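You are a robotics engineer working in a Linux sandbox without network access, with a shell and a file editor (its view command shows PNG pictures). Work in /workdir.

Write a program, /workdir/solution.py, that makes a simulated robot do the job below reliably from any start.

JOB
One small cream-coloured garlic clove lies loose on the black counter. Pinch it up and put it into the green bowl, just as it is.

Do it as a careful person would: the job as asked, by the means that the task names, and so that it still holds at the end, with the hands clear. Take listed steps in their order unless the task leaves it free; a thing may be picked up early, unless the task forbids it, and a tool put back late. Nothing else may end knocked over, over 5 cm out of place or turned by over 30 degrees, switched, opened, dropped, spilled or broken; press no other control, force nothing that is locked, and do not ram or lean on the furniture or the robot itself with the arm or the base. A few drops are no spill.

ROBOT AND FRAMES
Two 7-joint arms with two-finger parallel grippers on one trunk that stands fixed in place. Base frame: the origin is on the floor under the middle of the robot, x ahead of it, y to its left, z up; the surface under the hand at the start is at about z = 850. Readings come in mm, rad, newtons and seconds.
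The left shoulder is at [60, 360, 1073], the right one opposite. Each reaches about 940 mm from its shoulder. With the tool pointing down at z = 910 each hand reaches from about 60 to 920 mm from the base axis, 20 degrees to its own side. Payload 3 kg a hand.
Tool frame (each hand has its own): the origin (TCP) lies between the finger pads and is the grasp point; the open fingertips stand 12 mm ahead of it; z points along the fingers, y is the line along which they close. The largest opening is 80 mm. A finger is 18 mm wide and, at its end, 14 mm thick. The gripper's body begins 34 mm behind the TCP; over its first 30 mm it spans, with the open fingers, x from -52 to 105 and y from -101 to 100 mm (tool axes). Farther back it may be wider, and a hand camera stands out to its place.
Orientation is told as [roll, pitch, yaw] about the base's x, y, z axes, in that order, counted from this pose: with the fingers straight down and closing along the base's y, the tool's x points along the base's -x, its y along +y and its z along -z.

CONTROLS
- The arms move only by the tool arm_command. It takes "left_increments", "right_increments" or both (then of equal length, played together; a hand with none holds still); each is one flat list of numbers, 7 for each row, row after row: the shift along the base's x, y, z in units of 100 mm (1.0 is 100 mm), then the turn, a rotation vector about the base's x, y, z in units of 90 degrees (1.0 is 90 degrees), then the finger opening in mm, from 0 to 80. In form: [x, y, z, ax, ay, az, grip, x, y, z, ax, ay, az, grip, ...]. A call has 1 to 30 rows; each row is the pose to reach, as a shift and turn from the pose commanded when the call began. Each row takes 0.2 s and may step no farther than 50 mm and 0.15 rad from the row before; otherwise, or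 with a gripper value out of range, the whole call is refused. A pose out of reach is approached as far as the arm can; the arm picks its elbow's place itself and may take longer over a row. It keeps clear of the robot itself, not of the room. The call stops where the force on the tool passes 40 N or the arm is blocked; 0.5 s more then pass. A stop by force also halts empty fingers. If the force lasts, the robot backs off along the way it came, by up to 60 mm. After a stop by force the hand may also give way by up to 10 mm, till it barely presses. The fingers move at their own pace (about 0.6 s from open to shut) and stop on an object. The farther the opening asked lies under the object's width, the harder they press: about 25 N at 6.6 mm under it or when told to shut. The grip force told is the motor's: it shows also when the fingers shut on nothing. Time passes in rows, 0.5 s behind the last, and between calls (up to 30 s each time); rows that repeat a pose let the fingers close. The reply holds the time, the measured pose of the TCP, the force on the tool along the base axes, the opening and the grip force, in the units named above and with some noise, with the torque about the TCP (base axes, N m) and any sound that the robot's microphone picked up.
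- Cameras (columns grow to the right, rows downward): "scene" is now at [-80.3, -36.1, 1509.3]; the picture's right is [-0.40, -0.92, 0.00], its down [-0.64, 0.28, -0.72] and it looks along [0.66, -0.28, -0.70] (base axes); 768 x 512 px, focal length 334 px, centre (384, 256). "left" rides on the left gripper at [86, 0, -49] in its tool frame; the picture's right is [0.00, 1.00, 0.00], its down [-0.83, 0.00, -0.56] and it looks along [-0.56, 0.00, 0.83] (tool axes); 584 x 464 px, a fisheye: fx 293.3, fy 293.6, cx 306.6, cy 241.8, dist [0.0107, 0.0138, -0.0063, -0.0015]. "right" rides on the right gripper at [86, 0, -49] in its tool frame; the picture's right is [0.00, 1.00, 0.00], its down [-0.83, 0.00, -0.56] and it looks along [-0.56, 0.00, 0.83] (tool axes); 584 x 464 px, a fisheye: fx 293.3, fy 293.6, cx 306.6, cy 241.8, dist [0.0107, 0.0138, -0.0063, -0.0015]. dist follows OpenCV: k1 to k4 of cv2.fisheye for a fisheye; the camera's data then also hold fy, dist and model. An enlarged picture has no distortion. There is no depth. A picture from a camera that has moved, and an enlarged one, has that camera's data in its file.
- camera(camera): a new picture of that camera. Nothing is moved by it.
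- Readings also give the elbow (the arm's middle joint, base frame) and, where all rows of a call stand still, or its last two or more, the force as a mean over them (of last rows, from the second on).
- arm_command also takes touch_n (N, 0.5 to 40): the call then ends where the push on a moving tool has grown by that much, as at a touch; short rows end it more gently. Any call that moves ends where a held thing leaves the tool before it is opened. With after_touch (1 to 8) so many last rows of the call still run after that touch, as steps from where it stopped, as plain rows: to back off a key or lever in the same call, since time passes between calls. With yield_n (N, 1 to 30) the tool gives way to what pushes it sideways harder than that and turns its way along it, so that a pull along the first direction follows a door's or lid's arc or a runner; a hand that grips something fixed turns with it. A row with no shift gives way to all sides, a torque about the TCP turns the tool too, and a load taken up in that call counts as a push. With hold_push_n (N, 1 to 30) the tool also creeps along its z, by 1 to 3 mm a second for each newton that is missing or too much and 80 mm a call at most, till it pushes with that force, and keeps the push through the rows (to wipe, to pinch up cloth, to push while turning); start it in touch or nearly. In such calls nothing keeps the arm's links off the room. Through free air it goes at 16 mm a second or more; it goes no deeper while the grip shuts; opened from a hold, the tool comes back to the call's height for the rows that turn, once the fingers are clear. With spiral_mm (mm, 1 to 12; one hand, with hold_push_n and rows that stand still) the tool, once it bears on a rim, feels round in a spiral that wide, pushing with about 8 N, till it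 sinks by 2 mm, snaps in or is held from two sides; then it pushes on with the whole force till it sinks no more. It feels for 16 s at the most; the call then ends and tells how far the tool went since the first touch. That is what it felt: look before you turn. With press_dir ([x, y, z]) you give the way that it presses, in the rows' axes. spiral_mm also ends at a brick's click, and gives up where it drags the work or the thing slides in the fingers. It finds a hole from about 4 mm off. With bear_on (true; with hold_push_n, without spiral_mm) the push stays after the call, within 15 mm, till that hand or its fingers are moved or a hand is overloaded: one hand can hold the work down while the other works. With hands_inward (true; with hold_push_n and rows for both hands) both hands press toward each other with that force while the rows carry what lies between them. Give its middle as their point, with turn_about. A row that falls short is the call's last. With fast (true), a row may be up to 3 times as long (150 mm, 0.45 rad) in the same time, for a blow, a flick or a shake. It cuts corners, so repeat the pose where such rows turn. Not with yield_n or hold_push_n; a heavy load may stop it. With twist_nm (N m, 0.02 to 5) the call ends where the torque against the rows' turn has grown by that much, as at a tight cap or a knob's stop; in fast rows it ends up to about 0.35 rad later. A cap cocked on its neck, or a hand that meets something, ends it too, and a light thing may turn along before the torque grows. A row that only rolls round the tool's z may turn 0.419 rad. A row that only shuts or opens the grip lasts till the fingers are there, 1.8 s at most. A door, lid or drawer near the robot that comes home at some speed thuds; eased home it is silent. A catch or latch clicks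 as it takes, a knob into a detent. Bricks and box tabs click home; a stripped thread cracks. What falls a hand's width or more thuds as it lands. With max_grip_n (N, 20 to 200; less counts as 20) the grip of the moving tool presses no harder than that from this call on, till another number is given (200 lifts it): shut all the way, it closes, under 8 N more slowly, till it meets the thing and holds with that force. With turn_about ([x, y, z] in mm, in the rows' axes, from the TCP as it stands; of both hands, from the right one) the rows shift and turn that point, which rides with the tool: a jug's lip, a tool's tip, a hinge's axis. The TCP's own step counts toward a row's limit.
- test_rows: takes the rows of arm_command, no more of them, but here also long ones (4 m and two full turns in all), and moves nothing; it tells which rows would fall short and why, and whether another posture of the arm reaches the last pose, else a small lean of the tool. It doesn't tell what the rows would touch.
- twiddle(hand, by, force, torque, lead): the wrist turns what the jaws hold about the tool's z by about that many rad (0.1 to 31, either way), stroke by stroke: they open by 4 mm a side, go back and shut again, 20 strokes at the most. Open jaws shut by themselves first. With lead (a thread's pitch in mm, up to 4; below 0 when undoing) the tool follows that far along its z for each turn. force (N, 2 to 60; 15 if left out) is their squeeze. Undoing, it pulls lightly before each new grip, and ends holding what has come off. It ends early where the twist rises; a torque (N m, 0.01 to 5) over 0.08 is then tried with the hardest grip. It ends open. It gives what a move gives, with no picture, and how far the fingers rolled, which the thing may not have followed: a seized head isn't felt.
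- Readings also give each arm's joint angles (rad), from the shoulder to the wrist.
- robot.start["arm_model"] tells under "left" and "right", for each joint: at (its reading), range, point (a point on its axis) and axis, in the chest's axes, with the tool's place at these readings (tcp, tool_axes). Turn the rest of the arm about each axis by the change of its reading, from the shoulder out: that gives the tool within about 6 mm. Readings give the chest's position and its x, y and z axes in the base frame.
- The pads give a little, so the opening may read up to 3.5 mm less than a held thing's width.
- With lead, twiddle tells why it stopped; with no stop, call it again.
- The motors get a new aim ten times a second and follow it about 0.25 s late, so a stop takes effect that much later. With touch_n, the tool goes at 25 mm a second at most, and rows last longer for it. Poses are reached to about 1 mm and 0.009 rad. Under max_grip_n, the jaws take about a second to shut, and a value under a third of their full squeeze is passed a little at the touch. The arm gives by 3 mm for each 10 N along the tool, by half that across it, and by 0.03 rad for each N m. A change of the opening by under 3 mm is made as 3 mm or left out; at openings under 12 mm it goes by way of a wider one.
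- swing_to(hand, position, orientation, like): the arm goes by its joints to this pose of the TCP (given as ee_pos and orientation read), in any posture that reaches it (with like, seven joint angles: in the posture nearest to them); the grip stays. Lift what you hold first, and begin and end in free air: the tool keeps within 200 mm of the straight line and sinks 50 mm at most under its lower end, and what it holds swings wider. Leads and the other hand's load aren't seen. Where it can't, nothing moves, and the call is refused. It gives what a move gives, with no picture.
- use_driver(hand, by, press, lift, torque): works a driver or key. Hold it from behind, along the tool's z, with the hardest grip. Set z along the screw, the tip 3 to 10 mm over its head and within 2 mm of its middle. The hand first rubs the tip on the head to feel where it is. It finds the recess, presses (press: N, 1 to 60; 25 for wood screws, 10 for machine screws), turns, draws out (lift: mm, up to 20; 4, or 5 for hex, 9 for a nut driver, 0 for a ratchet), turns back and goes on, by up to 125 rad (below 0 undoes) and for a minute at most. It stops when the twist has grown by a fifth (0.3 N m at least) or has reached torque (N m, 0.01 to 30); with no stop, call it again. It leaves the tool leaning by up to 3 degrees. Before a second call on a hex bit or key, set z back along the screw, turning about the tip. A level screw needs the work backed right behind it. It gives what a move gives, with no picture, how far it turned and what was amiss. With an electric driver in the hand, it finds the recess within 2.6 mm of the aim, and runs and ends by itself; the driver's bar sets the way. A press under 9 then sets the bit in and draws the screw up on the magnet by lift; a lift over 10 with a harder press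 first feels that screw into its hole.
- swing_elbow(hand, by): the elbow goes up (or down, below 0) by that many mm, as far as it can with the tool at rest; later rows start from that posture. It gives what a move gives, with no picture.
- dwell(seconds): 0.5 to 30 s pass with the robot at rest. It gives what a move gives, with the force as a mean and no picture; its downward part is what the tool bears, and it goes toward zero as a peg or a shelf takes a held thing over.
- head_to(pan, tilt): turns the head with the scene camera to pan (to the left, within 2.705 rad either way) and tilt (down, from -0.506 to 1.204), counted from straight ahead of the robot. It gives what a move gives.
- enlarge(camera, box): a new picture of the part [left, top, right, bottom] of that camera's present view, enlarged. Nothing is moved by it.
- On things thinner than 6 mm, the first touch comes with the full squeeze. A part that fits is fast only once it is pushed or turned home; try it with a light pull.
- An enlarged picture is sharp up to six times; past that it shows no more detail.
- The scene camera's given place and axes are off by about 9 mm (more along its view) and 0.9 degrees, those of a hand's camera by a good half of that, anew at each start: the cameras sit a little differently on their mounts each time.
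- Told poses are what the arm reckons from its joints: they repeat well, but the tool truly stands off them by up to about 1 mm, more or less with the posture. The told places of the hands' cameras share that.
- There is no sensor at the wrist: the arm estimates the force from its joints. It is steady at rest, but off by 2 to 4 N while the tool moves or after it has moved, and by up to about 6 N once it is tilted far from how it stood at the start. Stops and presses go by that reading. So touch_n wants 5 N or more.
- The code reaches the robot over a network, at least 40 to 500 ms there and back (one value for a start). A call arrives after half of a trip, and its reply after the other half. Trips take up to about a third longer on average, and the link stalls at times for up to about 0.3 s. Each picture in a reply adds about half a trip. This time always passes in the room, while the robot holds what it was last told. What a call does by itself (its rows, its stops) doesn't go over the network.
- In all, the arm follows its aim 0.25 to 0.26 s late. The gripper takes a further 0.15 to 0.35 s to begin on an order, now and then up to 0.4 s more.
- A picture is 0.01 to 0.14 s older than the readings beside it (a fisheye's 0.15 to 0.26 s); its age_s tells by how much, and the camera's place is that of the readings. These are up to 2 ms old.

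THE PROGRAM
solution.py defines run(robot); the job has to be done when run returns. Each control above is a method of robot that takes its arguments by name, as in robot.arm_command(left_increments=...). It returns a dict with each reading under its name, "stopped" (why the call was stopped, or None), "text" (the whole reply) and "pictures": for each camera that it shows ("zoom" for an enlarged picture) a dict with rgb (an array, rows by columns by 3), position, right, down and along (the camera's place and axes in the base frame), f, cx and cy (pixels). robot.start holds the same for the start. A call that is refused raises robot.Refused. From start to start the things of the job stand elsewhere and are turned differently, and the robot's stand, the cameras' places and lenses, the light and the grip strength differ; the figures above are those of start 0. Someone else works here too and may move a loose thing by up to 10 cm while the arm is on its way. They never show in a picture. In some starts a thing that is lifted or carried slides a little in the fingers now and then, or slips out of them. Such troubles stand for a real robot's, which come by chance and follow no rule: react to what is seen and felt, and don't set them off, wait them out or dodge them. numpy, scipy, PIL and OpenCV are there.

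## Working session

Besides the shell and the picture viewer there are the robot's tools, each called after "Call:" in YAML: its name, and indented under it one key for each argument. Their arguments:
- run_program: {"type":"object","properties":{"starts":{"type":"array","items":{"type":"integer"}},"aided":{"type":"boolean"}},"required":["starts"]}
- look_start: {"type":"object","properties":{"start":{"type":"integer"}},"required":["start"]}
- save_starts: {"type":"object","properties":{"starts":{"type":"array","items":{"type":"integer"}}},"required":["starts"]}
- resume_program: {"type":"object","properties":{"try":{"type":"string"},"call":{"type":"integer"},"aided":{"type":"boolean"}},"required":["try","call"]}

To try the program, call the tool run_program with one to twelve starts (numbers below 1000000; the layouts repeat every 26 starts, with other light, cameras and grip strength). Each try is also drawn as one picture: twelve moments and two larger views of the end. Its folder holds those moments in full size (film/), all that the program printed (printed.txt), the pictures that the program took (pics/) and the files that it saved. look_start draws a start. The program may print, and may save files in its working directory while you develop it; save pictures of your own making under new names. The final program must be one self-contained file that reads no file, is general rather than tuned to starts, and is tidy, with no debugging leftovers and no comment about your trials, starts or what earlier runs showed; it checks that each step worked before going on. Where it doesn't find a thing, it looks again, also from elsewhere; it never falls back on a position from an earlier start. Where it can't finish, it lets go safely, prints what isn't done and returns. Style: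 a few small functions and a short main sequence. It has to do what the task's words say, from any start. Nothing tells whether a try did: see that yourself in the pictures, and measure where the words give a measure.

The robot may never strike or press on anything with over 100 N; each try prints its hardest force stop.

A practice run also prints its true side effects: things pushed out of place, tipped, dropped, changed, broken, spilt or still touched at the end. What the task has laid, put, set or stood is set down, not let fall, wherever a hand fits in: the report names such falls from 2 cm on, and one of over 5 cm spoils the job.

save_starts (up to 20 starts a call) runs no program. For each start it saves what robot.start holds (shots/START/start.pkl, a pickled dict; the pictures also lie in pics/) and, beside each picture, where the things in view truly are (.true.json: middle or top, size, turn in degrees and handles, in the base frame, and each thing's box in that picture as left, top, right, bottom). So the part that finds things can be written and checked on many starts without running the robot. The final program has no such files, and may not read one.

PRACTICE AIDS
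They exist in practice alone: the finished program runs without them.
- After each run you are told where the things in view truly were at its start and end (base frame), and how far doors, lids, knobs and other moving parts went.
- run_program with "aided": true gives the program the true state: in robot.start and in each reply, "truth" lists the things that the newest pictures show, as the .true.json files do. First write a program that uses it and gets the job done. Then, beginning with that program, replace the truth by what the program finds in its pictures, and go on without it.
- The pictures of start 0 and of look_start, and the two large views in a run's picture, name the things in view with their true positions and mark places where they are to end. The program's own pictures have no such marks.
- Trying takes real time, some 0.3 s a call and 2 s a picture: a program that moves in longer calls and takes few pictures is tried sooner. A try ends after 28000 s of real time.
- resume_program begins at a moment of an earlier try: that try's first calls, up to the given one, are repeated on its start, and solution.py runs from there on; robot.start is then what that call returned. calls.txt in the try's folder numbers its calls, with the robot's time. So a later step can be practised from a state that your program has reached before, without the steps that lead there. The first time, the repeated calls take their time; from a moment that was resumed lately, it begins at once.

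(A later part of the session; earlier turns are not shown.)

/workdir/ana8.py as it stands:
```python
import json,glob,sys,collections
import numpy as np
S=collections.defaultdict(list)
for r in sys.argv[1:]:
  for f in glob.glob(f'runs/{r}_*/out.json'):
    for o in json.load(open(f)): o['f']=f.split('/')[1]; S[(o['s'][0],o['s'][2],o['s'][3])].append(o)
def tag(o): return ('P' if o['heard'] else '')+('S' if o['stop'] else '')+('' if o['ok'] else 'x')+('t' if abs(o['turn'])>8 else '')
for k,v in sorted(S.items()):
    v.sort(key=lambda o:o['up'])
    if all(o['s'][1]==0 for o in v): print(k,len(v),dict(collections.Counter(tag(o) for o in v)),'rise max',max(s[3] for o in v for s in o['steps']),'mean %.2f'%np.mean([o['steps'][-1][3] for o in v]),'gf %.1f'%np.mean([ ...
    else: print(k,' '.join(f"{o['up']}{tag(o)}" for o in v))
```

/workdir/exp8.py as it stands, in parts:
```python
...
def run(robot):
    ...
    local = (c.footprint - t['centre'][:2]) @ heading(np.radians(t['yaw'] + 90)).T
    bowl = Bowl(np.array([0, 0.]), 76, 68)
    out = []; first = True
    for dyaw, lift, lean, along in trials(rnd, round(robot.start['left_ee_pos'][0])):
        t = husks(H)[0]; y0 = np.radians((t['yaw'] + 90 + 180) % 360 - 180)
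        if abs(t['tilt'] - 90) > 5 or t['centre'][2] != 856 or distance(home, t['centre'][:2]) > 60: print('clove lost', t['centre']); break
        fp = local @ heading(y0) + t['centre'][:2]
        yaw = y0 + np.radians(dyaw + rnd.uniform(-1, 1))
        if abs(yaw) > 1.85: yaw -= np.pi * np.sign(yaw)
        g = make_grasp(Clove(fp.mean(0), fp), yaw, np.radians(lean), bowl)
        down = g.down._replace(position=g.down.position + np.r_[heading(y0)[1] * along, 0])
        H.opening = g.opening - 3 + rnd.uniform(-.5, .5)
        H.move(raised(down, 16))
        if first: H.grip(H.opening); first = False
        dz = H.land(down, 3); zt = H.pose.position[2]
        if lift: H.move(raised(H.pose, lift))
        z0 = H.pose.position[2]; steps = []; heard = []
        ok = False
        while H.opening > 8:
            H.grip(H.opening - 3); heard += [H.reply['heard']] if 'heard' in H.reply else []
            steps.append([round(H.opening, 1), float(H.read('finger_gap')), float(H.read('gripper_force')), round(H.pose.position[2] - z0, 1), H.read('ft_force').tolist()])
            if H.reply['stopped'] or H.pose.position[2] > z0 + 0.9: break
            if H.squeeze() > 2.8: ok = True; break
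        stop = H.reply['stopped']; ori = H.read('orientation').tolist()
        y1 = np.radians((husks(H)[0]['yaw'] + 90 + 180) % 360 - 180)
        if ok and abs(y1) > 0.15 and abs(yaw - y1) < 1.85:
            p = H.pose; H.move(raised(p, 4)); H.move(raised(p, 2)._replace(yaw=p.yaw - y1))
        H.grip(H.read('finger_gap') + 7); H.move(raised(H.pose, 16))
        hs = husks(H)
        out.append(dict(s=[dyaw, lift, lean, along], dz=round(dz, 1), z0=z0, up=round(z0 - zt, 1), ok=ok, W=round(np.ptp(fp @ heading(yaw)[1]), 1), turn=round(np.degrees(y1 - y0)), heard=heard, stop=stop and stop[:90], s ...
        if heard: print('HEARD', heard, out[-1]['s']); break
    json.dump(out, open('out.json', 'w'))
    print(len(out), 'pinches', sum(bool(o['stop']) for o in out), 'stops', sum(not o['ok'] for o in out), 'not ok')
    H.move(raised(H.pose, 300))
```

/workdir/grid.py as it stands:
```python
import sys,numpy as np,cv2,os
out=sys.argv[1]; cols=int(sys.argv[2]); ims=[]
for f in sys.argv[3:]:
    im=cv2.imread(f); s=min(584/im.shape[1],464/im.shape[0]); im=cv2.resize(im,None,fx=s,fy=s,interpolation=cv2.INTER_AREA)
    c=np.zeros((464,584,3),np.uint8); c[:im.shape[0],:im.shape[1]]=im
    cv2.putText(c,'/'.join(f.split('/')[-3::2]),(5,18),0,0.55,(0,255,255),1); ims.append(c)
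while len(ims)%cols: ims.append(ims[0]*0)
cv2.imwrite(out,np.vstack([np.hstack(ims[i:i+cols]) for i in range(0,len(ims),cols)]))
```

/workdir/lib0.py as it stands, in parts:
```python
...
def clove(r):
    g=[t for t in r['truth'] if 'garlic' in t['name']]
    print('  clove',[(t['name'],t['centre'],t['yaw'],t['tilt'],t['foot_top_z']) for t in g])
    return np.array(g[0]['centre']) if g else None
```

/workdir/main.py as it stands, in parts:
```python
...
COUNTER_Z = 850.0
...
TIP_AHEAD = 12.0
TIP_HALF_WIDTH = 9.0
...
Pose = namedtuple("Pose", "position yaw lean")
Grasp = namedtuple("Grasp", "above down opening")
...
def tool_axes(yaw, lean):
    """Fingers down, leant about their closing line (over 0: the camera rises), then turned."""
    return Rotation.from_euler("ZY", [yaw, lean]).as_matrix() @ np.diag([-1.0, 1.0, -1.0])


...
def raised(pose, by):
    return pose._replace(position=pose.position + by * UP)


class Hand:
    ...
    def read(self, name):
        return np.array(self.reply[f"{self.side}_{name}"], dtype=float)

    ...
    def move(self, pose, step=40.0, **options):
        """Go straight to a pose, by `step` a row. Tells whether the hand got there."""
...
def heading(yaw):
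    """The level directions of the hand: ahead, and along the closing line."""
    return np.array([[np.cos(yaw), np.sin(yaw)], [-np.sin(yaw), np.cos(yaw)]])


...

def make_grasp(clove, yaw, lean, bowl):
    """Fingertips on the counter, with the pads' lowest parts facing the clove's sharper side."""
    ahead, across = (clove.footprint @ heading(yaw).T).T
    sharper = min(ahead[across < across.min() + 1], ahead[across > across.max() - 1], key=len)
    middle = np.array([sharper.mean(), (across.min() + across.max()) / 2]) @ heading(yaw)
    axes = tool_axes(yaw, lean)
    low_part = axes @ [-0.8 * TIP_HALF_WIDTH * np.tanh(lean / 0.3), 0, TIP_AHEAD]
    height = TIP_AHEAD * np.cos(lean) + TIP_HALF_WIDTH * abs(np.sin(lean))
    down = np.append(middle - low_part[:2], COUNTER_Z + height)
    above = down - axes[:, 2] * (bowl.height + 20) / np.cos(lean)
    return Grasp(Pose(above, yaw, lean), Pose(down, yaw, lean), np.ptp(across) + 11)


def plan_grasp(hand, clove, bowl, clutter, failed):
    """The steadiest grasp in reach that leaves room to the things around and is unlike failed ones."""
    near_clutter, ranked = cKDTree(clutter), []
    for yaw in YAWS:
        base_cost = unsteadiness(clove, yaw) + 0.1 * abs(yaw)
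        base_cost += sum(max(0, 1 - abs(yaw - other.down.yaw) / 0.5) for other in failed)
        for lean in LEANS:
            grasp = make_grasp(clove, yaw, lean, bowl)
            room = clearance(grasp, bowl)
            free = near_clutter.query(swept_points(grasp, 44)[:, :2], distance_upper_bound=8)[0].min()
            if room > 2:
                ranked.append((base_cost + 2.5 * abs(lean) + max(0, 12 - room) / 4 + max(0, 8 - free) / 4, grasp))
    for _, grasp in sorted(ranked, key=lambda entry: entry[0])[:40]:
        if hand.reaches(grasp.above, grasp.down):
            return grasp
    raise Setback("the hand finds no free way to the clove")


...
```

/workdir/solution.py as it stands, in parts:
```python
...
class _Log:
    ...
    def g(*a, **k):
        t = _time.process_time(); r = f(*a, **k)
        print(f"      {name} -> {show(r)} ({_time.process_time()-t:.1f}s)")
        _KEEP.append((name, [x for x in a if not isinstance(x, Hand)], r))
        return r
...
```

```bash
cd /workdir && cut -c1-220 runs/018_start4/log.txt | head -120
```

```text
  1 t2.1 l n7 {} pos [450.0, 450.3, 1199.7] ori [-0.002, -0.004, -0.002] F [1.1, -0.3, -0.5] ask 80.0 gap 80.1 gf 0.0  
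  2 t4.3 r n7 {} pos [450.2, -450.3, 1200.0] ori [0.002, -0.002, 0.0] F [-0.1, 0.7, -0.1] ask 80.0 gap 80.1 gf 0.1  
      find_bowl -> [539.7 -37.7] R 79.1 (0.0s)
      survey -> {'bowl': array([539.7, -37.7]), 'clove': array([473.5,  26.4])} (0.2s)
  6 t10.3 r n12 {} pos [583.5, -37.2, 1061.5] ori [-0.005, 0.587, -0.003] F [1.4, -1.0, -0.9] ask 80.0 gap 80.1 gf 0.1  
      find_bowl -> [534.  -36.1] R 76.3 (0.0s)
  9 t13.0 r n4 {} pos [517.9, 26.2, 961.0] ori [0.002, 0.593, 0.002] F [1.4, 0.1, -1.4] ask 80.0 gap 80.1 gf 0.0  
      find_clove_near -> [466.8  29.3] (0.0s)
      find_clove_near -> [467.5  29.6] (0.0s)
      bowl_has_moved -> False (0.0s)
      find_clutter -> 0 (0.0s)
      plan_grasp -> [465.5  37.3 865. ] yaw 100 lean 34 op 37.6 (0.3s)
 13 t18.3 r n14 {} pos [455.2, 97.5, 953.2] ori [0.0, 0.606, 1.745] F [-0.4, 0.6, 0.0] ask 37.6 gap 37.2 gf 0.0  
      bowl_has_moved -> False (0.0s)
      find_clove_near -> [469.3  28.3] (0.0s)
 15 t23.9 r n21 {'touch_n': 7} pos [465.6, 37.1, 869.3] ori [-0.001, 0.597, 1.74] F [-0.5, 0.0, -0.9] ask 37.6 gap 37.2 gf 0.0  
 16 t25.9 r n8 {'touch_n': 5} pos [465.8, 37.3, 865.1] ori [0.0, 0.597, 1.747] F [-0.3, 0.9, -0.1] ask 37.6 gap 37.2 gf 0.1 stopped in row 6 (right hand): the force on the tool changed by as much as was asked; the comman
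 17 t27.5 r n1 {'max_grip_n': 20} pos [465.9, 37.3, 865.1] ori [-0.002, 0.597, 1.746] F [-0.3, 0.8, -0.3] ask 34.6 gap 34.3 gf 0.0  
 18 t29.1 r n1 {'max_grip_n': 20} pos [465.9, 37.3, 865.2] ori [-0.002, 0.597, 1.746] F [-0.3, 0.8, -0.2] ask 31.6 gap 31.3 gf 0.1  
 19 t30.6 r n1 {'max_grip_n': 20} pos [465.9, 37.3, 865.1] ori [-0.002, 0.597, 1.746] F [-0.3, 0.8, -0.3] ask 28.6 gap 28.2 gf 0.0  
 20 t32.2 r n1 {'max_grip_n': 20} pos [465.9, 37.3, 865.1] ori [-0.002, 0.597, 1.746] F [-0.4, 0.8, -0.3] ask 25.6 gap 25.3 gf 0.1  
 21 t33.8 r n1 {'max_grip_n': 20} pos [465.8, 37.3, 865.1] ori [-0.002, 0.597, 1.746] F [-0.3, 0.8, -0.3] ask 22.6 gap 22.3 gf 0.0  
 22 t35.4 r n1 {'max_grip_n': 20} pos [465.8, 37.3, 865.1] ori [-0.002, 0.597, 1.746] F [-0.3, 0.8, -0.3] ask 19.6 gap 19.4 gf 0.1  
 23 t37.0 r n1 {'max_grip_n': 20} pos [465.9, 37.3, 865.2] ori [-0.002, 0.597, 1.746] F [-0.3, 0.8, -0.2] ask 16.6 gap 16.3 gf 0.1  
 24 t38.5 r n1 {'max_grip_n': 20} pos [465.9, 37.3, 865.2] ori [-0.002, 0.597, 1.746] F [-0.2, 0.8, -0.1] ask 13.6 gap 13.3 gf 0.1  
 25 t40.1 r n1 {'max_grip_n': 20} pos [465.9, 37.3, 865.2] ori [-0.002, 0.597, 1.746] F [-0.2, 0.8, -0.1] ask 10.6 gap 10.4 gf 0.1  
 26 t41.7 r n1 {'max_grip_n': 20} pos [465.9, 37.4, 865.3] ori [-0.002, 0.597, 1.746] F [-0.1, 0.8, -0.2] ask 7.6 gap 6.6 gf 0.0  
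 27 t43.2 r n1 {'max_grip_n': 20} pos [465.9, 37.4, 865.3] ori [-0.002, 0.597, 1.746] F [-0.1, 0.7, -0.3] ask 37.6 gap 37.7 gf 0.1  
 28 t45.9 r n9 {} pos [454.7, 96.9, 953.8] ori [0.001, 0.604, 1.747] F [-0.4, 0.2, -0.7] ask 37.6 gap 37.7 gf 0.1  
Setback: the pinch didn't take the clove.
 29 t48.1 r n1 {'max_grip_n': 20} pos [454.6, 96.7, 953.6] ori [0.001, 0.604, 1.747] F [-0.5, 0.1, -0.6] ask 80.0 gap 80.1 gf 0.1  
 30 t49.1 l n1 {} pos [449.9, 450.2, 1199.9] ori [0.0, -0.002, 0.0] F [0.1, -0.3, -0.7] ask 80.0 gap 80.1 gf 0.0  
 31 t53.8 r n19 {} pos [450.1, -450.8, 1200.4] ori [0.004, -0.002, -0.002] F [1.3, 0.1, 0.3] ask 80.0 gap 80.1 gf 0.1  
      find_bowl -> [539.6 -38. ] R 79.5 (0.0s)
      survey -> {'bowl': array([539.6, -38. ]), 'clove': array([479.2,  23.1])} (0.2s)
 35 t59.5 r n12 {} pos [582.6, -37.3, 1060.8] ori [-0.003, 0.586, 0.002] F [-0.1, -0.9, -0.1] ask 80.0 gap 80.1 gf 0.1  
      find_bowl -> [534.  -36.2] R 76.3 (0.0s)
      clove_lies_in -> False (0.0s)
 38 t62.1 r n4 {} pos [524.7, 22.8, 961.5] ori [0.0, 0.594, 0.0] F [0.2, 0.5, -0.4] ask 80.0 gap 80.1 gf 0.1  
      find_clove_near -> [473.3  26.5] (0.0s)
      find_clove_near -> [473.7  26.8] (0.0s)
      bowl_has_moved -> False (0.0s)
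      find_clutter -> 0 (0.0s)
      plan_grasp -> [464.2  28.6 864.6] yaw -15 lean -23 op 28.1 (0.3s)
 42 t66.6 r n10 {} pos [428.5, 38.6, 953.7] ori [0.003, -0.403, -0.26] F [0.2, -0.4, -0.6] ask 28.1 gap 28.1 gf 0.0  
      bowl_has_moved -> False (0.0s)
      find_clove_near -> [472.1  26.1] (0.0s)
 44 t71.8 r n19 {'touch_n': 7} pos [463.0, 28.3, 868.2] ori [0.002, -0.399, -0.26] F [-1.5, 0.1, -0.1] ask 28.1 gap 28.1 gf 0.2  
 45 t73.7 r n8 {'touch_n': 5} pos [463.9, 28.4, 864.8] ori [0.002, -0.399, -0.258] F [-1.0, 0.0, 0.1] ask 28.1 gap 28.1 gf 0.0 stopped in row 5 (right hand): the force on the tool changed by as much as was asked; the com
 46 t75.3 r n1 {'max_grip_n': 20} pos [464.0, 28.3, 864.8] ori [0.002, -0.4, -0.267] F [-0.9, -0.3, -0.2] ask 25.1 gap 25.0 gf 0.0  
 47 t76.8 r n1 {'max_grip_n': 20} pos [464.0, 28.3, 864.8] ori [0.002, -0.4, -0.269] F [-0.9, -0.4, -0.3] ask 22.1 gap 21.9 gf 0.0  
 48 t78.4 r n1 {'max_grip_n': 20} pos [464.0, 28.3, 864.8] ori [0.002, -0.4, -0.269] F [-1.0, -0.4, -0.3] ask 19.1 gap 19.0 gf 0.0  
 49 t80.0 r n1 {'max_grip_n': 20} pos [464.0, 28.3, 864.8] ori [0.002, -0.4, -0.269] F [-1.0, -0.2, -0.3] ask 16.1 gap 16.0 gf 0.0  
 50 t81.7 r n1 {'max_grip_n': 20} pos [464.0, 28.3, 864.8] ori [0.002, -0.4, -0.269] F [-0.9, -0.3, -0.2] ask 13.1 gap 12.9 gf 0.2  
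 51 t83.3 r n1 {'max_grip_n': 20} pos [464.0, 28.3, 864.8] ori [0.002, -0.4, -0.269] F [-0.9, -0.3, -0.2] ask 10.1 gap 10.0 gf 0.1  
 51    TRUTH garlic husk [474.  25. 856.] -> [478.0, 26.0, 856.0] yaw -79.0 tilt 90
 52 t85.0 r n1 {'max_grip_n': 20} pos [464.0, 28.3, 864.8] ori [0.002, -0.4, -0.269] F [-0.9, -0.2, -0.1] ask 7.1 gap 8.0 gf 0.0  
 53 t86.5 r n1 {'max_grip_n': 20} pos [464.0, 28.3, 864.8] ori [0.002, -0.4, -0.269] F [-1.0, -0.2, -0.1] ask 28.1 gap 28.1 gf 0.0  
 54 t88.9 r n8 {} pos [427.2, 38.3, 952.7] ori [-0.007, -0.402, -0.255] F [-0.4, -0.8, -0.2] ask 28.1 gap 28.1 gf 0.1  
Setback: the pinch didn't take the clove.
 55 t90.6 r n1 {'max_grip_n': 20} pos [427.4, 38.4, 952.6] ori [-0.007, -0.402, -0.256] F [-0.5, -0.9, -0.2] ask 80.0 gap 80.1 gf 0.0  
 56 t91.8 l n1 {} pos [450.0, 449.8, 1200.3] ori [0.0, -0.002, 0.0] F [0.6, 0.3, -1.1] ask 80.0 gap 80.1 gf 0.0  
 57 t95.4 r n14 {} pos [449.7, -449.3, 1200.8] ori [0.004, 0.0, 0.002] F [-0.2, -0.1, -1.2] ask 80.0 gap 80.1 gf 0.0  
      find_bowl -> [539.7 -37.1] R 79.2 (0.0s)
      survey -> {'bowl': array([539.7, -37.1]), 'clove': array([484.4,  25.1])} (0.2s)
 61 t101.0 r n12 {} pos [584.2, -37.8, 1061.2] ori [-0.01, 0.592, -0.002] F [-0.4, 0.8, 0.0] ask 80.0 gap 80.1 gf 0.0  
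      find_bowl -> [534.4 -35.9] R 76.5 (0.0s)
      clove_lies_in -> False (0.0s)
 64 t103.7 r n4 {} pos [529.3, 25.0, 961.0] ori [0.003, 0.593, -0.003] F [0.1, 0.6, -1.5] ask 80.0 gap 80.1 gf 0.0  
      find_clove_near -> [477.6  27.6] (0.0s)
      find_clove_near -> [478.4  27.6] (0.0s)
      bowl_has_moved -> False (0.0s)
      find_clutter -> 0 (0.0s)
      plan_grasp -> [475.6  33.8 865. ] yaw 105 lean 34 op 37.7 (0.2s)
 68 t109.4 r n15 {} pos [459.3, 92.9, 953.7] ori [0.005, 0.597, 1.838] F [-0.9, 0.0, 0.1] ask 37.7 gap 38.1 gf 0.1  
      bowl_has_moved -> False (0.0s)
      find_clove_near -> [480.   27.1] (0.0s)
 70 t114.9 r n21 {'touch_n': 7} pos [476.5, 33.0, 869.5] ori [-0.003, 0.599, 1.829] F [0.2, 1.8, -0.5] ask 37.7 gap 38.1 gf 0.0  
 71 t117.0 r n8 {'touch_n': 5} pos [475.2, 34.3, 865.3] ori [-0.004, 0.597, 1.831] F [-0.5, 1.0, -0.4] ask 37.7 gap 38.1 gf 0.0 stopped in row 6 (right hand): the force on the tool changed by as much as was asked; the co
 72 t118.5 r n1 {'max_grip_n': 20} pos [475.4, 34.3, 865.2] ori [-0.002, 0.605, 1.831] F [-0.4, 0.1, 0.0] ask 34.7 gap 35.0 gf 0.0  
 73 t120.1 r n1 {'max_grip_n': 20} pos [475.4, 34.3, 865.3] ori [-0.002, 0.605, 1.831] F [-0.4, 0.2, 0.1] ask 31.7 gap 32.1 gf 0.1  
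 74 t121.7 r n1 {'max_grip_n': 20} pos [475.4, 34.3, 865.2] ori [-0.002, 0.605, 1.831] F [-0.4, 0.0, 0.0] ask 28.7 gap 29.1 gf 0.0  
 75 t123.3 r n1 {'max_grip_n': 20} pos [475.4, 34.3, 865.2] ori [-0.002, 0.605, 1.831] F [-0.4, 0.0, 0.1] ask 25.7 gap 27.2 gf 8.5  
 76 t124.7 r n1 {'max_grip_n': 20} pos [475.4, 34.3, 865.2] ori [-0.002, 0.605, 1.831] F [-0.5, 0.1, 0.1] ask 22.7 gap 27.2 gf 20.3  
 77 t127.4 r n9 {} pos [459.2, 92.8, 953.8] ori [0.009, 0.602, 1.838] F [0.1, 0.4, -1.8] ask 22.7 gap 27.2 gf 20.9  
 77    TRUTH garlic husk [478.  26. 856.] -> [461.0, 84.0, 944.0] yaw -77.0 tilt 89
 79 t132.4 r n19 {} pos [535.5, -36.6, 950.7] ori [0.0, -0.003, 0.0] F [-0.4, 0.6, -0.6] ask 22.7 gap 27.2 gf 20.6  
 79    TRUTH garlic husk [461.  84. 944.] -> [533.0, -36.0, 938.0] yaw 177.0 tilt 89
      find_bowl -> [535.  -36.4] R 74.7 (0.0s)
 82 t136.6 r n12 {'touch_n': 7} pos [534.6, -36.0, 891.2] ori [-0.001, -0.002, 0.002] F [-0.6, 0.7, -1.2] ask 22.7 gap 27.2 gf 20.5  
 82    TRUTH garlic husk [533. -36. 938.] -> [533.0, -36.0, 878.0] yaw 177.0 tilt 89
 83 t139.1 r n13 {'touch_n': 5} pos [534.8, -36.3, 883.8] ori [0.0, -0.002, -0.007] F [-1.1, 0.2, -0.7] ask 22.7 gap 27.2 gf 20.5 stopped in row 8 (right hand): the force on the tool changed by as much as was asked; the 
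 83    TRUTH garlic husk [533. -36. 878.] -> [533.0, -36.0, 871.0] yaw 177.0 tilt 89
 84 t140.6 r n1 {'max_grip_n': 20} pos [534.7, -36.4, 883.8] ori [-0.002, -0.002, -0.007] F [-1.1, 0.0, -1.0] ask 37.7 gap 38.2 gf 0.1  
 84    TRUTH garlic husk [533. -36. 871.] -> [539.0, -36.0, 860.0] yaw -178.0 tilt 90
 85 t142.6 r n6 {} pos [534.7, -36.6, 963.9] ori [-0.002, -0.002, -0.007] F [-1.0, -0.5, -0.6] ask 37.7 gap 38.2 gf 0.0  
 86 t144.0 r n1 {'max_grip_n': 20} pos [534.8, -36.5, 963.7] ori [-0.002, -0.002, -0.007] F [-1.0, -0.6, -0.7] ask 80.0 gap 80.1 gf 0.1  
 88 t146.2 r n5 {} pos [579.3, -35.4, 1061.6] ori [0.005, 0.586, 0.002] F [-0.6, 0.6, -1.6] ask 80.0 gap 80.1 gf 0.1  
      find_bowl -> [534.5 -36.3] R 76.0 (0.0s)
      clove_lies_in -> True (0.0s)
 90 t150.0 r n12 {} pos [449.9, -450.7, 1199.6] ori [-0.002, 0.005, 0.003] F [0.2, 0.2, 0.7] ask 80.0 gap 80.1 gf 0.1  
Done: the clove lies in the green bowl.
```

```bash
cd /workdir && cut -c1-220 runs/018_start30/log.txt | head -70; ls runs/018_start30 runs/018_start30/pics | head -60; ls shots; cat shots/4/*.true.json | head -80
```

```text
  1 t2.0 l n7 {} pos [449.9, 451.2, 1200.9] ori [-0.003, -0.002, -0.002] F [0.9, -0.6, 2.2] ask 80.0 gap 79.9 gf 0.1  
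  2 t4.2 r n8 {} pos [450.1, -450.0, 1200.2] ori [0.003, 0.0, 0.0] F [0.0, 1.1, -0.8] ask 80.0 gap 79.9 gf 0.1  
      find_bowl -> [543.1 -57.5] R 79.9 (0.0s)
      survey -> {'bowl': array([543.1, -57.5]), 'clove': array([475.4,   8.8])} (0.2s)
  6 t8.8 r n11 {} pos [587.1, -57.8, 1061.8] ori [-0.007, 0.59, -0.002] F [1.8, -0.8, -0.5] ask 80.0 gap 79.9 gf 0.0  
      find_bowl -> [533.2 -36.9] R 76.2 (0.0s)
  9 t10.6 r n4 {} pos [519.6, 9.5, 961.3] ori [0.005, 0.59, 0.005] F [2.3, -0.2, 1.5] ask 80.0 gap 79.9 gf 0.0  
      find_clove_near -> [466.2  28.8] (0.0s)
      find_clove_near -> [466.8  27.7] (0.0s)
      bowl_has_moved -> False (0.0s)
      find_clutter -> 0 (0.0s)
      plan_grasp -> [464.8  35.5 865. ] yaw 100 lean 34 op 37.4 (0.3s)
 13 t14.9 r n14 {} pos [454.8, 95.3, 952.8] ori [-0.002, 0.604, 1.747] F [1.6, -2.0, -0.2] ask 37.4 gap 37.4 gf 0.0  
      bowl_has_moved -> False (0.0s)
      find_clove_near -> [469.8  26.7] (0.0s)
 15 t19.9 r n21 {'touch_n': 7} pos [464.7, 35.3, 868.9] ori [-0.003, 0.595, 1.742] F [1.3, -0.4, -1.6] ask 37.4 gap 37.4 gf 0.1  
 16 t21.7 r n8 {'touch_n': 5} pos [464.7, 35.6, 865.1] ori [-0.003, 0.595, 1.742] F [1.5, -0.3, -0.5] ask 37.4 gap 37.4 gf 0.1 stopped in row 6 (right hand): the force on the tool changed by as much as was asked; the com
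 17 t23.1 r n1 {'max_grip_n': 20} pos [464.7, 35.6, 865.1] ori [-0.003, 0.595, 1.742] F [1.2, -0.6, -0.9] ask 34.4 gap 34.6 gf 0.0  
 18 t24.4 r n1 {'max_grip_n': 20} pos [464.7, 34.8, 865.2] ori [0.007, 0.594, 1.747] F [1.3, -0.4, -0.8] ask 31.4 gap 31.5 gf 0.1  
 19 t25.8 r n1 {'max_grip_n': 20} pos [464.6, 34.8, 865.2] ori [0.007, 0.594, 1.747] F [1.2, -0.4, -0.7] ask 28.4 gap 28.4 gf 0.1  
 20 t27.1 r n1 {'max_grip_n': 20} pos [464.7, 34.8, 865.1] ori [0.007, 0.594, 1.747] F [1.4, -0.7, -0.8] ask 25.4 gap 25.6 gf 0.0  
 21 t28.5 r n1 {'max_grip_n': 20} pos [464.6, 34.8, 865.1] ori [0.007, 0.593, 1.749] F [1.3, -0.7, -0.8] ask 22.4 gap 22.5 gf 0.1  
 21    TRUTH garlic husk [466.  27. 856.] -> [469.0, 26.0, 856.0] yaw -99.0 tilt 90
 22 t29.8 r n1 {'max_grip_n': 20} pos [464.6, 34.8, 865.2] ori [0.007, 0.593, 1.747] F [1.3, -0.7, -0.9] ask 19.4 gap 19.4 gf 0.1  
 23 t31.2 r n1 {'max_grip_n': 20} pos [464.6, 34.8, 865.1] ori [0.007, 0.593, 1.747] F [1.4, -0.7, -0.8] ask 16.4 gap 16.6 gf 0.0  
 24 t32.5 r n1 {'max_grip_n': 20} pos [464.6, 34.8, 865.1] ori [0.007, 0.593, 1.747] F [1.3, -0.7, -0.8] ask 13.4 gap 13.5 gf 0.0  
 25 t33.9 r n1 {'max_grip_n': 20} pos [464.6, 34.8, 865.1] ori [0.007, 0.593, 1.747] F [1.3, -0.7, -0.7] ask 10.4 gap 10.4 gf 0.1  
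 26 t35.3 r n1 {'max_grip_n': 20} pos [464.6, 34.8, 865.3] ori [0.007, 0.593, 1.747] F [1.4, -0.7, -0.6] ask 7.4 gap 7.0 gf 0.1  
 27 t36.5 r n1 {'max_grip_n': 20} pos [464.6, 34.8, 865.2] ori [0.007, 0.594, 1.749] F [1.4, -0.8, -1.0] ask 37.4 gap 37.1 gf 0.0  
 28 t39.0 r n9 {} pos [454.0, 95.8, 953.6] ori [-0.002, 0.604, 1.744] F [0.8, 0.7, -1.3] ask 37.4 gap 37.1 gf 0.1  
Setback: the pinch didn't take the clove.
 29 t40.9 r n1 {'max_grip_n': 20} pos [454.0, 95.6, 953.5] ori [-0.002, 0.604, 1.744] F [0.7, 0.8, -1.3] ask 80.0 gap 79.9 gf 0.0  
 30 t41.8 l n1 {} pos [449.8, 449.3, 1198.8] ori [0.0, 0.0, 0.0] F [0.6, -1.1, 0.9] ask 80.0 gap 79.9 gf 0.0  
 31 t46.3 r n19 {} pos [449.8, -450.9, 1199.4] ori [0.002, 0.004, -0.003] F [1.7, -0.5, -1.1] ask 80.0 gap 79.9 gf 0.0  
      find_bowl -> [542.9 -57.4] R 80.0 (0.0s)
      survey -> {'bowl': array([542.9, -57.4]), 'clove': array([480. ,   3.7])} (0.2s)
 35 t51.0 r n11 {} pos [587.0, -56.6, 1061.8] ori [-0.002, 0.588, -0.002] F [1.7, -0.9, 0.2] ask 80.0 gap 79.9 gf 0.0  
      find_bowl -> [533.8 -36.2] R 75.8 (0.0s)
      clove_lies_in -> False (0.0s)
 38 t52.8 r n4 {} pos [524.9, 3.3, 961.6] ori [0.0, 0.588, -0.002] F [2.5, -0.3, 0.4] ask 80.0 gap 79.9 gf 0.1  
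      find_clove_near -> [470.2  25.3] (0.0s)
      find_clove_near -> None (0.0s)
Setback: the clove doesn't show in the close view.
 41 t54.1 r n1 {'max_grip_n': 20} pos [524.4, 3.7, 961.7] ori [0.002, 0.586, -0.002] F [2.3, -0.3, 0.3] ask 80.0 gap 79.9 gf 0.1  
 42 t54.9 l n1 {} pos [449.9, 449.3, 1200.2] ori [0.0, 0.0, 0.0] F [-1.2, -3.3, 1.3] ask 80.0 gap 79.9 gf 0.1  
 43 t58.4 r n13 {} pos [449.9, -450.2, 1199.9] ori [-0.004, 0.002, 0.001] F [1.8, 0.2, -1.2] ask 80.0 gap 79.9 gf 0.0  
      find_bowl -> [542.9 -57.8] R 80.0 (0.0s)
      survey -> {'bowl': array([542.9, -57.8]), 'clove': array([479.9,   3.8])} (0.2s)
 47 t62.9 r n11 {} pos [586.6, -57.1, 1061.8] ori [0.002, 0.588, 0.003] F [2.0, -0.3, 0.4] ask 80.0 gap 79.9 gf 0.0  
      find_bowl -> [533.2 -35.7] R 75.9 (0.0s)
      clove_lies_in -> False (0.0s)
 50 t64.7 r n4 {} pos [524.5, 3.0, 960.4] ori [0.004, 0.592, 0.002] F [0.4, -0.6, 0.2] ask 80.0 gap 79.9 gf 0.1  
      find_clove_near -> [470.   23.9] (0.0s)
      find_clove_near -> None (0.0s)
Setback: the clove doesn't show in the close view.
 53 t66.0 r n1 {'max_grip_n': 20} pos [524.7, 3.1, 960.6] ori [0.005, 0.592, 0.003] F [0.6, -0.4, 0.1] ask 80.0 gap 79.9 gf 0.1  
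 54 t66.8 l n1 {} pos [450.6, 450.8, 1199.9] ori [0.0, 0.0, 0.0] F [-2.4, -2.6, 1.3] ask 80.0 gap 79.9 gf 0.1  
 55 t70.0 r n13 {} pos [450.5, -450.0, 1199.9] ori [-0.004, 0.002, -0.004] F [1.1, -0.2, 0.0] ask 80.0 gap 79.9 gf 0.1  
      find_bowl -> [543.2 -57.4] R 79.9 (0.0s)
      survey -> {'bowl': array([543.2, -57.4]), 'clove': array([480. ,   3.8])} (0.2s)
 59 t75.3 r n11 {} pos [587.5, -58.9, 1061.9] ori [0.004, 0.588, 0.0] F [1.5, 0.4, 0.2] ask 80.0 gap 79.9 gf 0.1  
      find_bowl -> [534. -37.] R 75.5 (0.0s)
      clove_lies_in -> False (0.0s)
 62 t77.1 r n4 {} pos [523.3, 3.7, 961.4] ori [0.002, 0.59, 0.0] F [2.9, 1.4, -0.4] ask 80.0 gap 79.9 gf 0.1  
      find_clove_near -> [470.5  24.9] (0.0s)
      find_clove_near -> None (0.0s)
Setback: the clove doesn't show in the close view.
 65 t79.2 r n1 {'max_grip_n': 20} pos [523.9, 5.2, 960.5] ori [0.0, 0.592, 0.0] F [3.0, 1.4, -0.5] ask 80.0 gap 79.9 gf 0.2  
 66 t80.0 l n1 {} pos [450.0, 449.6, 1200.3] ori [0.0, 0.0, 0.0] F [-0.3, -2.8, 0.1] ask 80.0 gap 79.9 gf 0.0  
 67 t83.2 r n13 {} pos [449.8, -449.8, 1201.2] ori [-0.002, 0.004, 0.004] F [-0.3, 1.0, -1.0] ask 80.0 gap 79.9 gf 0.0  
runs/018_start30:
calls.txt
film
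film.png
keep.pkl
log.txt
pics
printed.txt
solution.py

runs/018_start30/pics:
000_left.json
000_left.png
000_right.json
000_right.png
000_scene.json
000_scene.png
005_scene.json
005_scene.png
008_right.json
008_right.png
011_right.json
011_right.png
013_zoom.json
013_zoom.png
016_right.json
016_right.png
041_scene.json
041_scene.png
044_right.json
044_right.png
048_right.json
048_right.png
049_zoom.json
049_zoom.png
055_scene.json
055_scene.png
058_right.json
058_right.png
062_right.json
062_right.png
063_zoom.json
063_zoom.png
069_scene.json
069_scene.png
072_right.json
072_right.png
076_right.json
076_right.png
077_zoom.json
077_zoom.png
083_scene.json
083_scene.png
086_right.json
086_right.png
090_right.json
090_right.png
091_zoom.json
091_zoom.png
097_scene.json
0
1
10
11
12
2
3
4
5
6
7
8
9cat: 'shots/4/*.true.json': No such file or directory
```

```bash
cd /workdir && ls shots/4 shots/4/pics; python3 - <<'E'
import json,glob
for s in range(13):
    f=glob.glob(f'shots/{s}/pics/*scene.true.json')[0]
    d=json.load(open(f))
    if isinstance(d,dict): d=d.get('things',d)
    print(s,[(t['name'],t.get('centre'),t.get('yaw')) for t in d if 'garlic' in t['name'] or 'bowl' in t['name'] or 'ramek' in t['name']])
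E
python3 grid.py g.png 2 runs/018_start4/pics/*zoom.png runs/018_start30/pics/013_zoom.png
```

```text
shots/4:
pics
start.pkl

shots/4/pics:
000_left.json
000_left.png
000_left.true.json
000_right.json
000_right.png
000_right.true.json
000_scene.json
000_scene.png
000_scene.true.json
0 [('bowl', [548.0, -236.0, 884.0], 47.0), ('garlic husk', [467.0, 28.0, 856.0], -90.0), ('garlic husk', [467.0, 27.0, 853.0], -90.0), ('ramekin', [687.0, 230.0, 873.0], -90.0)]
1 [('bowl', [406.0, -134.0, 884.0], -159.0), ('garlic husk', [417.0, 28.0, 856.0], -90.0), ('garlic husk', [417.0, 27.0, 853.0], -90.0), ('ramekin', [480.0, 335.0, 873.0], -90.0)]
2 [('bowl', [493.0, -291.0, 884.0], -74.0), ('garlic husk', [417.0, 78.0, 856.0], -90.0), ('garlic husk', [417.0, 77.0, 853.0], -90.0), ('ramekin', [557.0, 280.0, 873.0], -90.0)]
3 [('bowl', [686.0, 137.0, 884.0], 23.0), ('garlic husk', [467.0, 78.0, 856.0], -90.0), ('garlic husk', [467.0, 77.0, 853.0], -90.0), ('ramekin', [530.0, 312.0, 873.0], -90.0)]
4 [('bowl', [536.0, -36.0, 884.0], 158.0), ('garlic husk', [467.0, 28.0, 856.0], -90.0), ('ramekin', [347.0, 230.0, 873.0], -90.0), ('garlic husk', [467.0, 27.0, 853.0], -90.0)]
5 [('bowl', [696.0, -166.0, 884.0], 133.0), ('ramekin', [644.0, 280.0, 873.0], -90.0)]
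6 [('bowl', [771.0, -110.0, 884.0], 85.0), ('ramekin', [596.0, 330.0, 873.0], -90.0), ('garlic husk', [417.0, 128.0, 856.0], -90.0), ('garlic husk', [417.0, 127.0, 853.0], -90.0)]
7 [('bowl', [656.0, 116.0, 884.0], -150.0), ('ramekin', [426.0, 330.0, 873.0], -90.0), ('garlic husk', [417.0, 128.0, 856.0], -90.0), ('garlic husk', [417.0, 127.0, 853.0], -90.0)]
8 [('bowl', [741.0, -126.0, 884.0], -41.0), ('garlic husk', [417.0, 128.0, 856.0], -90.0), ('garlic husk', [417.0, 127.0, 853.0], -90.0), ('ramekin', [679.0, 330.0, 873.0], -90.0)]
9 [('bowl', [607.0, -165.0, 884.0], -13.0), ('garlic husk', [417.0, 28.0, 856.0], -90.0), ('garlic husk', [417.0, 27.0, 853.0], -90.0), ('ramekin', [480.0, 381.0, 873.0], -90.0)]
10 [('bowl', [600.0, -73.0, 884.0], 146.0), ('ramekin', [563.0, 280.0, 873.0], -90.0), ('garlic husk', [417.0, 78.0, 856.0], -90.0), ('garlic husk', [417.0, 77.0, 853.0], -90.0)]
11 [('bowl', [402.0, -204.0, 884.0], 37.0), ('ramekin', [480.0, 249.0, 873.0], -90.0), ('garlic husk', [417.0, 78.0, 856.0], -90.0), ('garlic husk', [417.0, 77.0, 853.0], -90.0)]
12 [('bowl', [744.0, -224.0, 884.0], 167.0), ('garlic husk', [417.0, 28.0, 856.0], -90.0), ('garlic husk', [417.0, 27.0, 853.0], -90.0), ('ramekin', [546.0, 230.0, 873.0], -90.0)]
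```

View /workdir/g.png

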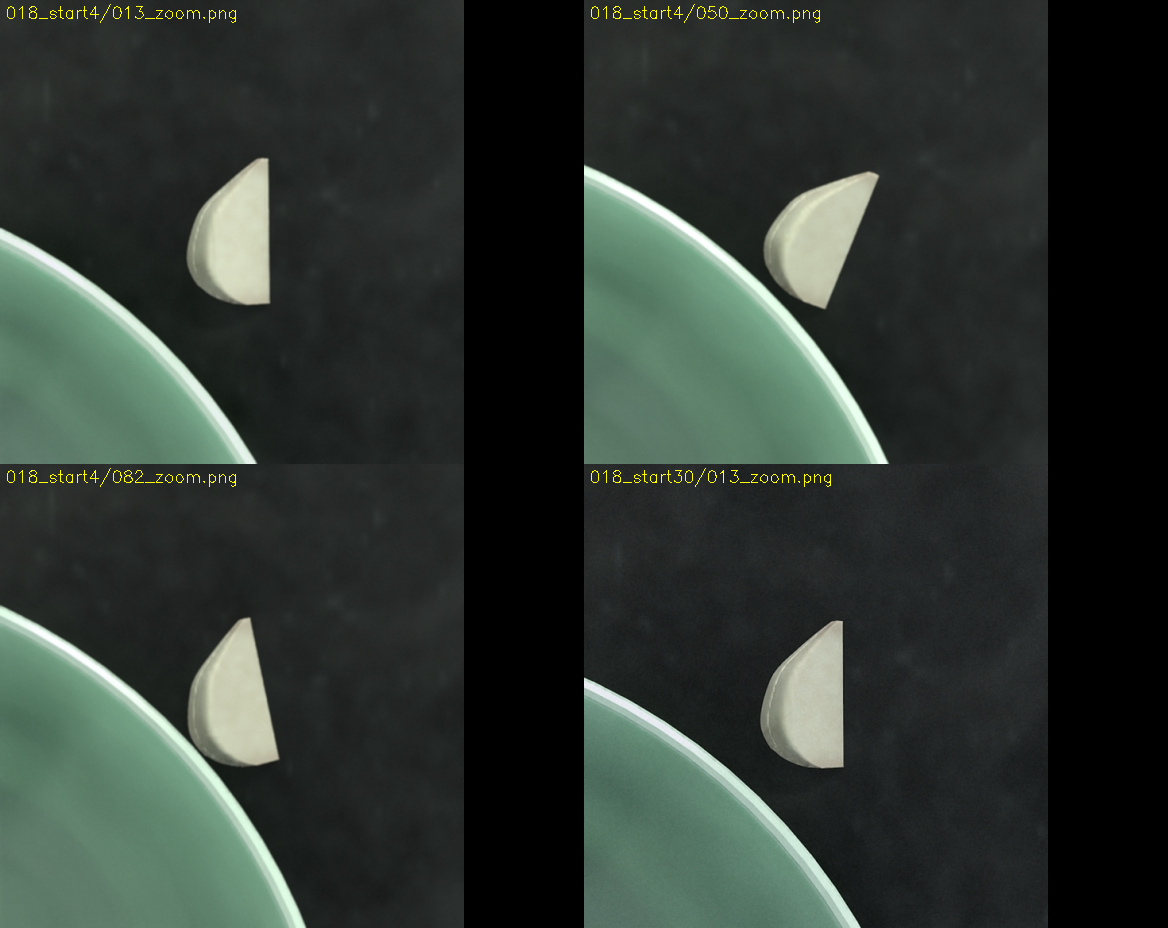

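```bash
cd /workdir && for r in 014 015 016 017; do echo == $r; python3 ana8.py $r; tail -12 runs/${r}_start0/solution.py | head -0; grep -n -A6 "def trials" runs/${r}_start0/solution.py; done
```

```text
== 014
== 015
(-75, 0, 0) 0.8 0.9 0.9 1.0 1.2 1.7 1.9 2.1 2.2 2.3 2.3 2.4 2.8x 2.9 3.0xt 3.2x 4.0x 4.1x
(-55, 0, 0) 1.1 1.3 1.3xt 1.3xt 1.7xt 2.2xt 2.5xt 3.0xt 3.5xt
(-40, 0, 0) 0.8 0.9 1.0 1.2x 1.5 1.5x 1.6x 1.9x 1.9xt 2.0x 2.0x 2.4x 2.9x 2.9xt 3.0x 3.0xt 3.2x 3.3xt
(-20, 0, 0) 0.8t 1.0t 1.3xt 2.1Sxt 2.3xt 2.4Sxt 2.6xt 3.0xt 4.4xt
(0, 0, 0) 0.9 0.9x 1.0 1.1 1.2 1.5x 1.8x 2.0x 2.0x 2.1x 2.3x 2.5x 2.5x 2.6x 3.0x 3.3x 3.4x 3.5Sx
(75, 0, 0) 0.9 1.0 1.1 1.1 1.2 1.3 1.4 1.9 2.1 2.1 2.2 2.4 2.6 2.7 2.9x 3.1x 3.6Sx 4.0x
(90, 0, 0) 1.0 1.1 1.1 1.2 1.3 1.4 1.7 1.8 1.9 2.2 2.4 2.6 2.7 2.9Sx 3.3x 3.5Sx 3.7x 3.9x
596:def trials(rnd,key):
597-    d={556:[90,-40],554:[90,0],651:[-40,-75],534:[75,-20],531:[0,-55],492:[-75,75]}[key]
598-    return [(x,l,0,0) for l in (1,1.3,1.6,1.9,2.2,2.5,2.9,3.3,3.8) for x in d]
== 016
(-90, -23, 0) 4 {'t': 2, 'xt': 1, '': 1} rise max 0.4 mean 0.15 gf 14.3
(-90, -12, 0) 6 {'xt': 3, '': 2, 't': 1} rise max 0.1 mean 0.10 gf 9.8
(-90, 0, 0) 3 {'': 3} rise max 0.3 mean 0.17 gf 16.7
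(-90, 12, 0) 4 {'': 4} rise max 0.3 mean 0.17 gf 17.3
(-90, 23, 0) 4 {'': 4} rise max 0.2 mean 0.05 gf 16.6
(-90, 34, 0) 4 {'t': 1, '': 3} rise max 0.2 mean 0.10 gf 15.5
(-75, -23, 0) 3 {'': 3} rise max 0.3 mean 0.10 gf 18.5
(-75, -12, 0) 3 {'': 2, 'xt': 1} rise max 0.2 mean 0.07 gf 11.9
(-75, 0, 0) 3 {'': 3} rise max 0.3 mean 0.20 gf 19.5
(-75, 12, 0) 3 {'': 3} rise max 0.1 mean -0.03 gf 19.9
(-75, 23, 0) 3 {'': 3} rise max 0.9 mean 0.67 gf 15.5
(-75, 34, 0) 3 {'': 3} rise max 0.4 mean 0.33 gf 15.7
(65, -23, 0) 3 {'x': 2, '': 1} rise max 0.1 mean 0.03 gf 5.5
(65, -12, 0) 3 {'xt': 1, '': 2} rise max 0.2 mean 0.13 gf 11.0
(65, 0, 0) 3 {'': 3} rise max 0.1 mean 0.03 gf 16.9
(65, 12, 0) 3 {'xt': 1, '': 2} rise max 0.2 mean 0.03 gf 11.1
(65, 23, 0) 3 {'xt': 1, '': 2} rise max 0.2 mean 0.03 gf 11.0
(65, 34, 0) 3 {'': 3} rise max 0.0 mean -0.07 gf 17.1
(80, -23, 0) 5 {'': 5} rise max 0.2 mean 0.16 gf 14.3
(80, -12, 0) 4 {'': 4} rise max 0.0 mean 0.00 gf 15.5
(80, 0, 0) 3 {'': 3} rise max 0.2 mean 0.10 gf 16.7
(80, 12, 0) 5 {'': 3, 'xt': 2} rise max 0.2 mean 0.04 gf 8.6
(80, 23, 0) 4 {'xt': 1, '': 3} rise max 0.1 mean 0.05 gf 11.2
(80, 34, 0) 6 {'': 5, 'xt': 1} rise max 0.0 mean 0.00 gf 10.8
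596:def trials(rnd,key):
597-    d={556:80,554:-90,651:80,534:-90,531:65,492:-75}[key]
598-    T=[(d,0,l,0) for l in (0,12,-12,23,-23,34)]*3
599-    rnd.shuffle(T); return T
== 017
(-100, -23, 0) 4 {'': 4} rise max 0.0 mean 0.00 gf 21.2
(-100, -12, 0) 4 {'': 4} rise max 0.0 mean 0.00 gf 20.8
(-100, 12, 0) 4 {'': 4} rise max 0.1 mean 0.03 gf 20.8
(-100, 23, 0) 4 {'': 4} rise max 0.1 mean 0.03 gf 20.0
(-100, 34, 0) 4 {'': 4} rise max 0.0 mean 0.00 gf 21.0
(-95, -23, 0) 4 {'': 4} rise max 0.0 mean -0.03 gf 18.2
(-95, -12, 0) 4 {'': 4} rise max 0.0 mean 0.00 gf 16.9
(-95, 12, 0) 4 {'': 4} rise max 0.1 mean 0.00 gf 16.9
(-95, 23, 0) 4 {'': 4} rise max 0.1 mean 0.03 gf 15.9
(-95, 34, 0) 4 {'': 4} rise max 0.2 mean 0.05 gf 18.6
(-80, 23, 0) 1 {'': 1} rise max 0.2 mean 0.20 gf 19.1
(-80, 34, 0) 1 {'xt': 1} rise max 0.0 mean 0.00 gf 0.1
(70, -23, 0) 4 {'': 4} rise max 0.1 mean 0.05 gf 16.5
(70, -12, 0) 4 {'': 4} rise max 0.1 mean 0.03 gf 16.3
(70, 12, 0) 4 {'': 4} rise max 0.2 mean 0.12 gf 16.5
(70, 23, 0) 4 {'': 4} rise max 0.1 mean 0.03 gf 16.5
(70, 34, 0) 4 {'': 4} rise max 0.1 mean 0.03 gf 16.9
(80, -23, 0) 8 {'': 8} rise max 0.2 mean 0.06 gf 13.7
(80, -12, 0) 8 {'': 8} rise max 0.0 mean -0.01 gf 13.9
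(80, 12, 0) 8 {'': 8} rise max 0.1 mean 0.03 gf 13.8
(80, 23, 0) 8 {'': 8} rise max 0.2 mean 0.04 gf 13.8
(80, 34, 0) 8 {'': 8} rise max 0.1 mean 0.01 gf 13.8
600:def trials(rnd,key):
601-    d={556:80,554:-95,651:80,534:-100,531:70,492:-80}[key]
602-    T=[(d,0,l,0) for l in (12,-12,23,-23,34)]*4
603-    rnd.shuffle(T); return T
```

```bash
cd /workdir && cp main.py main_v018.py && python3 - <<'E'
s=open('main.py').read()
old=s[s.index('def make_grasp('):s.index('def plan_grasp(')]
new='''def make_grasp(clove, yaw, lean, bowl):
    """Fingertips on the counter, the pads' lowest parts a little toward the clove's sharper side."""
    ahead, across = ((clove.footprint - clove.xy) @ heading(yaw).T).T
    sharper = min(ahead[across < across.min() + 1], ahead[across > across.max() - 1], key=len)
    aim = np.array([np.clip(sharper.mean(), -3, 3), (across.min() + across.max()) / 2])
    axes = tool_axes(yaw, lean)
    low_part = axes @ [-TIP_HALF_WIDTH * np.tanh(lean / 0.3), 0, TIP_AHEAD]
    height = TIP_AHEAD * np.cos(lean) + TIP_HALF_WIDTH * abs(np.sin(lean))
    down = np.append(clove.xy + aim @ heading(yaw) - low_part[:2], COUNTER_Z + height)
    above = down - axes[:, 2] * (bowl.height + 20) / np.cos(lean)
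    return Grasp(Pose(above, yaw, lean), Pose(down, yaw, lean), np.ptp(across) + 11)


'''
open('main.py','w').write(s.replace(old,new))
e=open('exp8.py').read()
e=e.replace("if abs(yaw) > 1.85: yaw -= np.pi * np.sign(yaw)","if abs(yaw) > 1.95: continue")
e=e.replace("np.r_[heading(y0)[1] * along, 0]","np.r_[heading(yaw)[0] * along, 0]")
e=e.replace("while H.opening > 8:","while H.opening > max(8, g.opening - 24):")
e=e.replace("H.move(raised(down, 16))\n","H.move(raised(down, 20))\n").replace("H.move(raised(H.pose, 16))","H.move(raised(H.pose, 20))")
e=e.replace("    json.dump(out","    json.dump(out")
open('exp9.py','w').write(e)
E
cat > t9.py <<'E'
SEED=1
def trials(rnd,key):
    T=[(d,0,l,a) for d in range(-105,106,15) for l in (-23,23,34) for a in (-1.5,1.5)]
    rnd.shuffle(T); return T[:36]
E
cat main.py exp9.py t9.py > solution.py; python3 -c "import solution"
```

```text
(no output)
```

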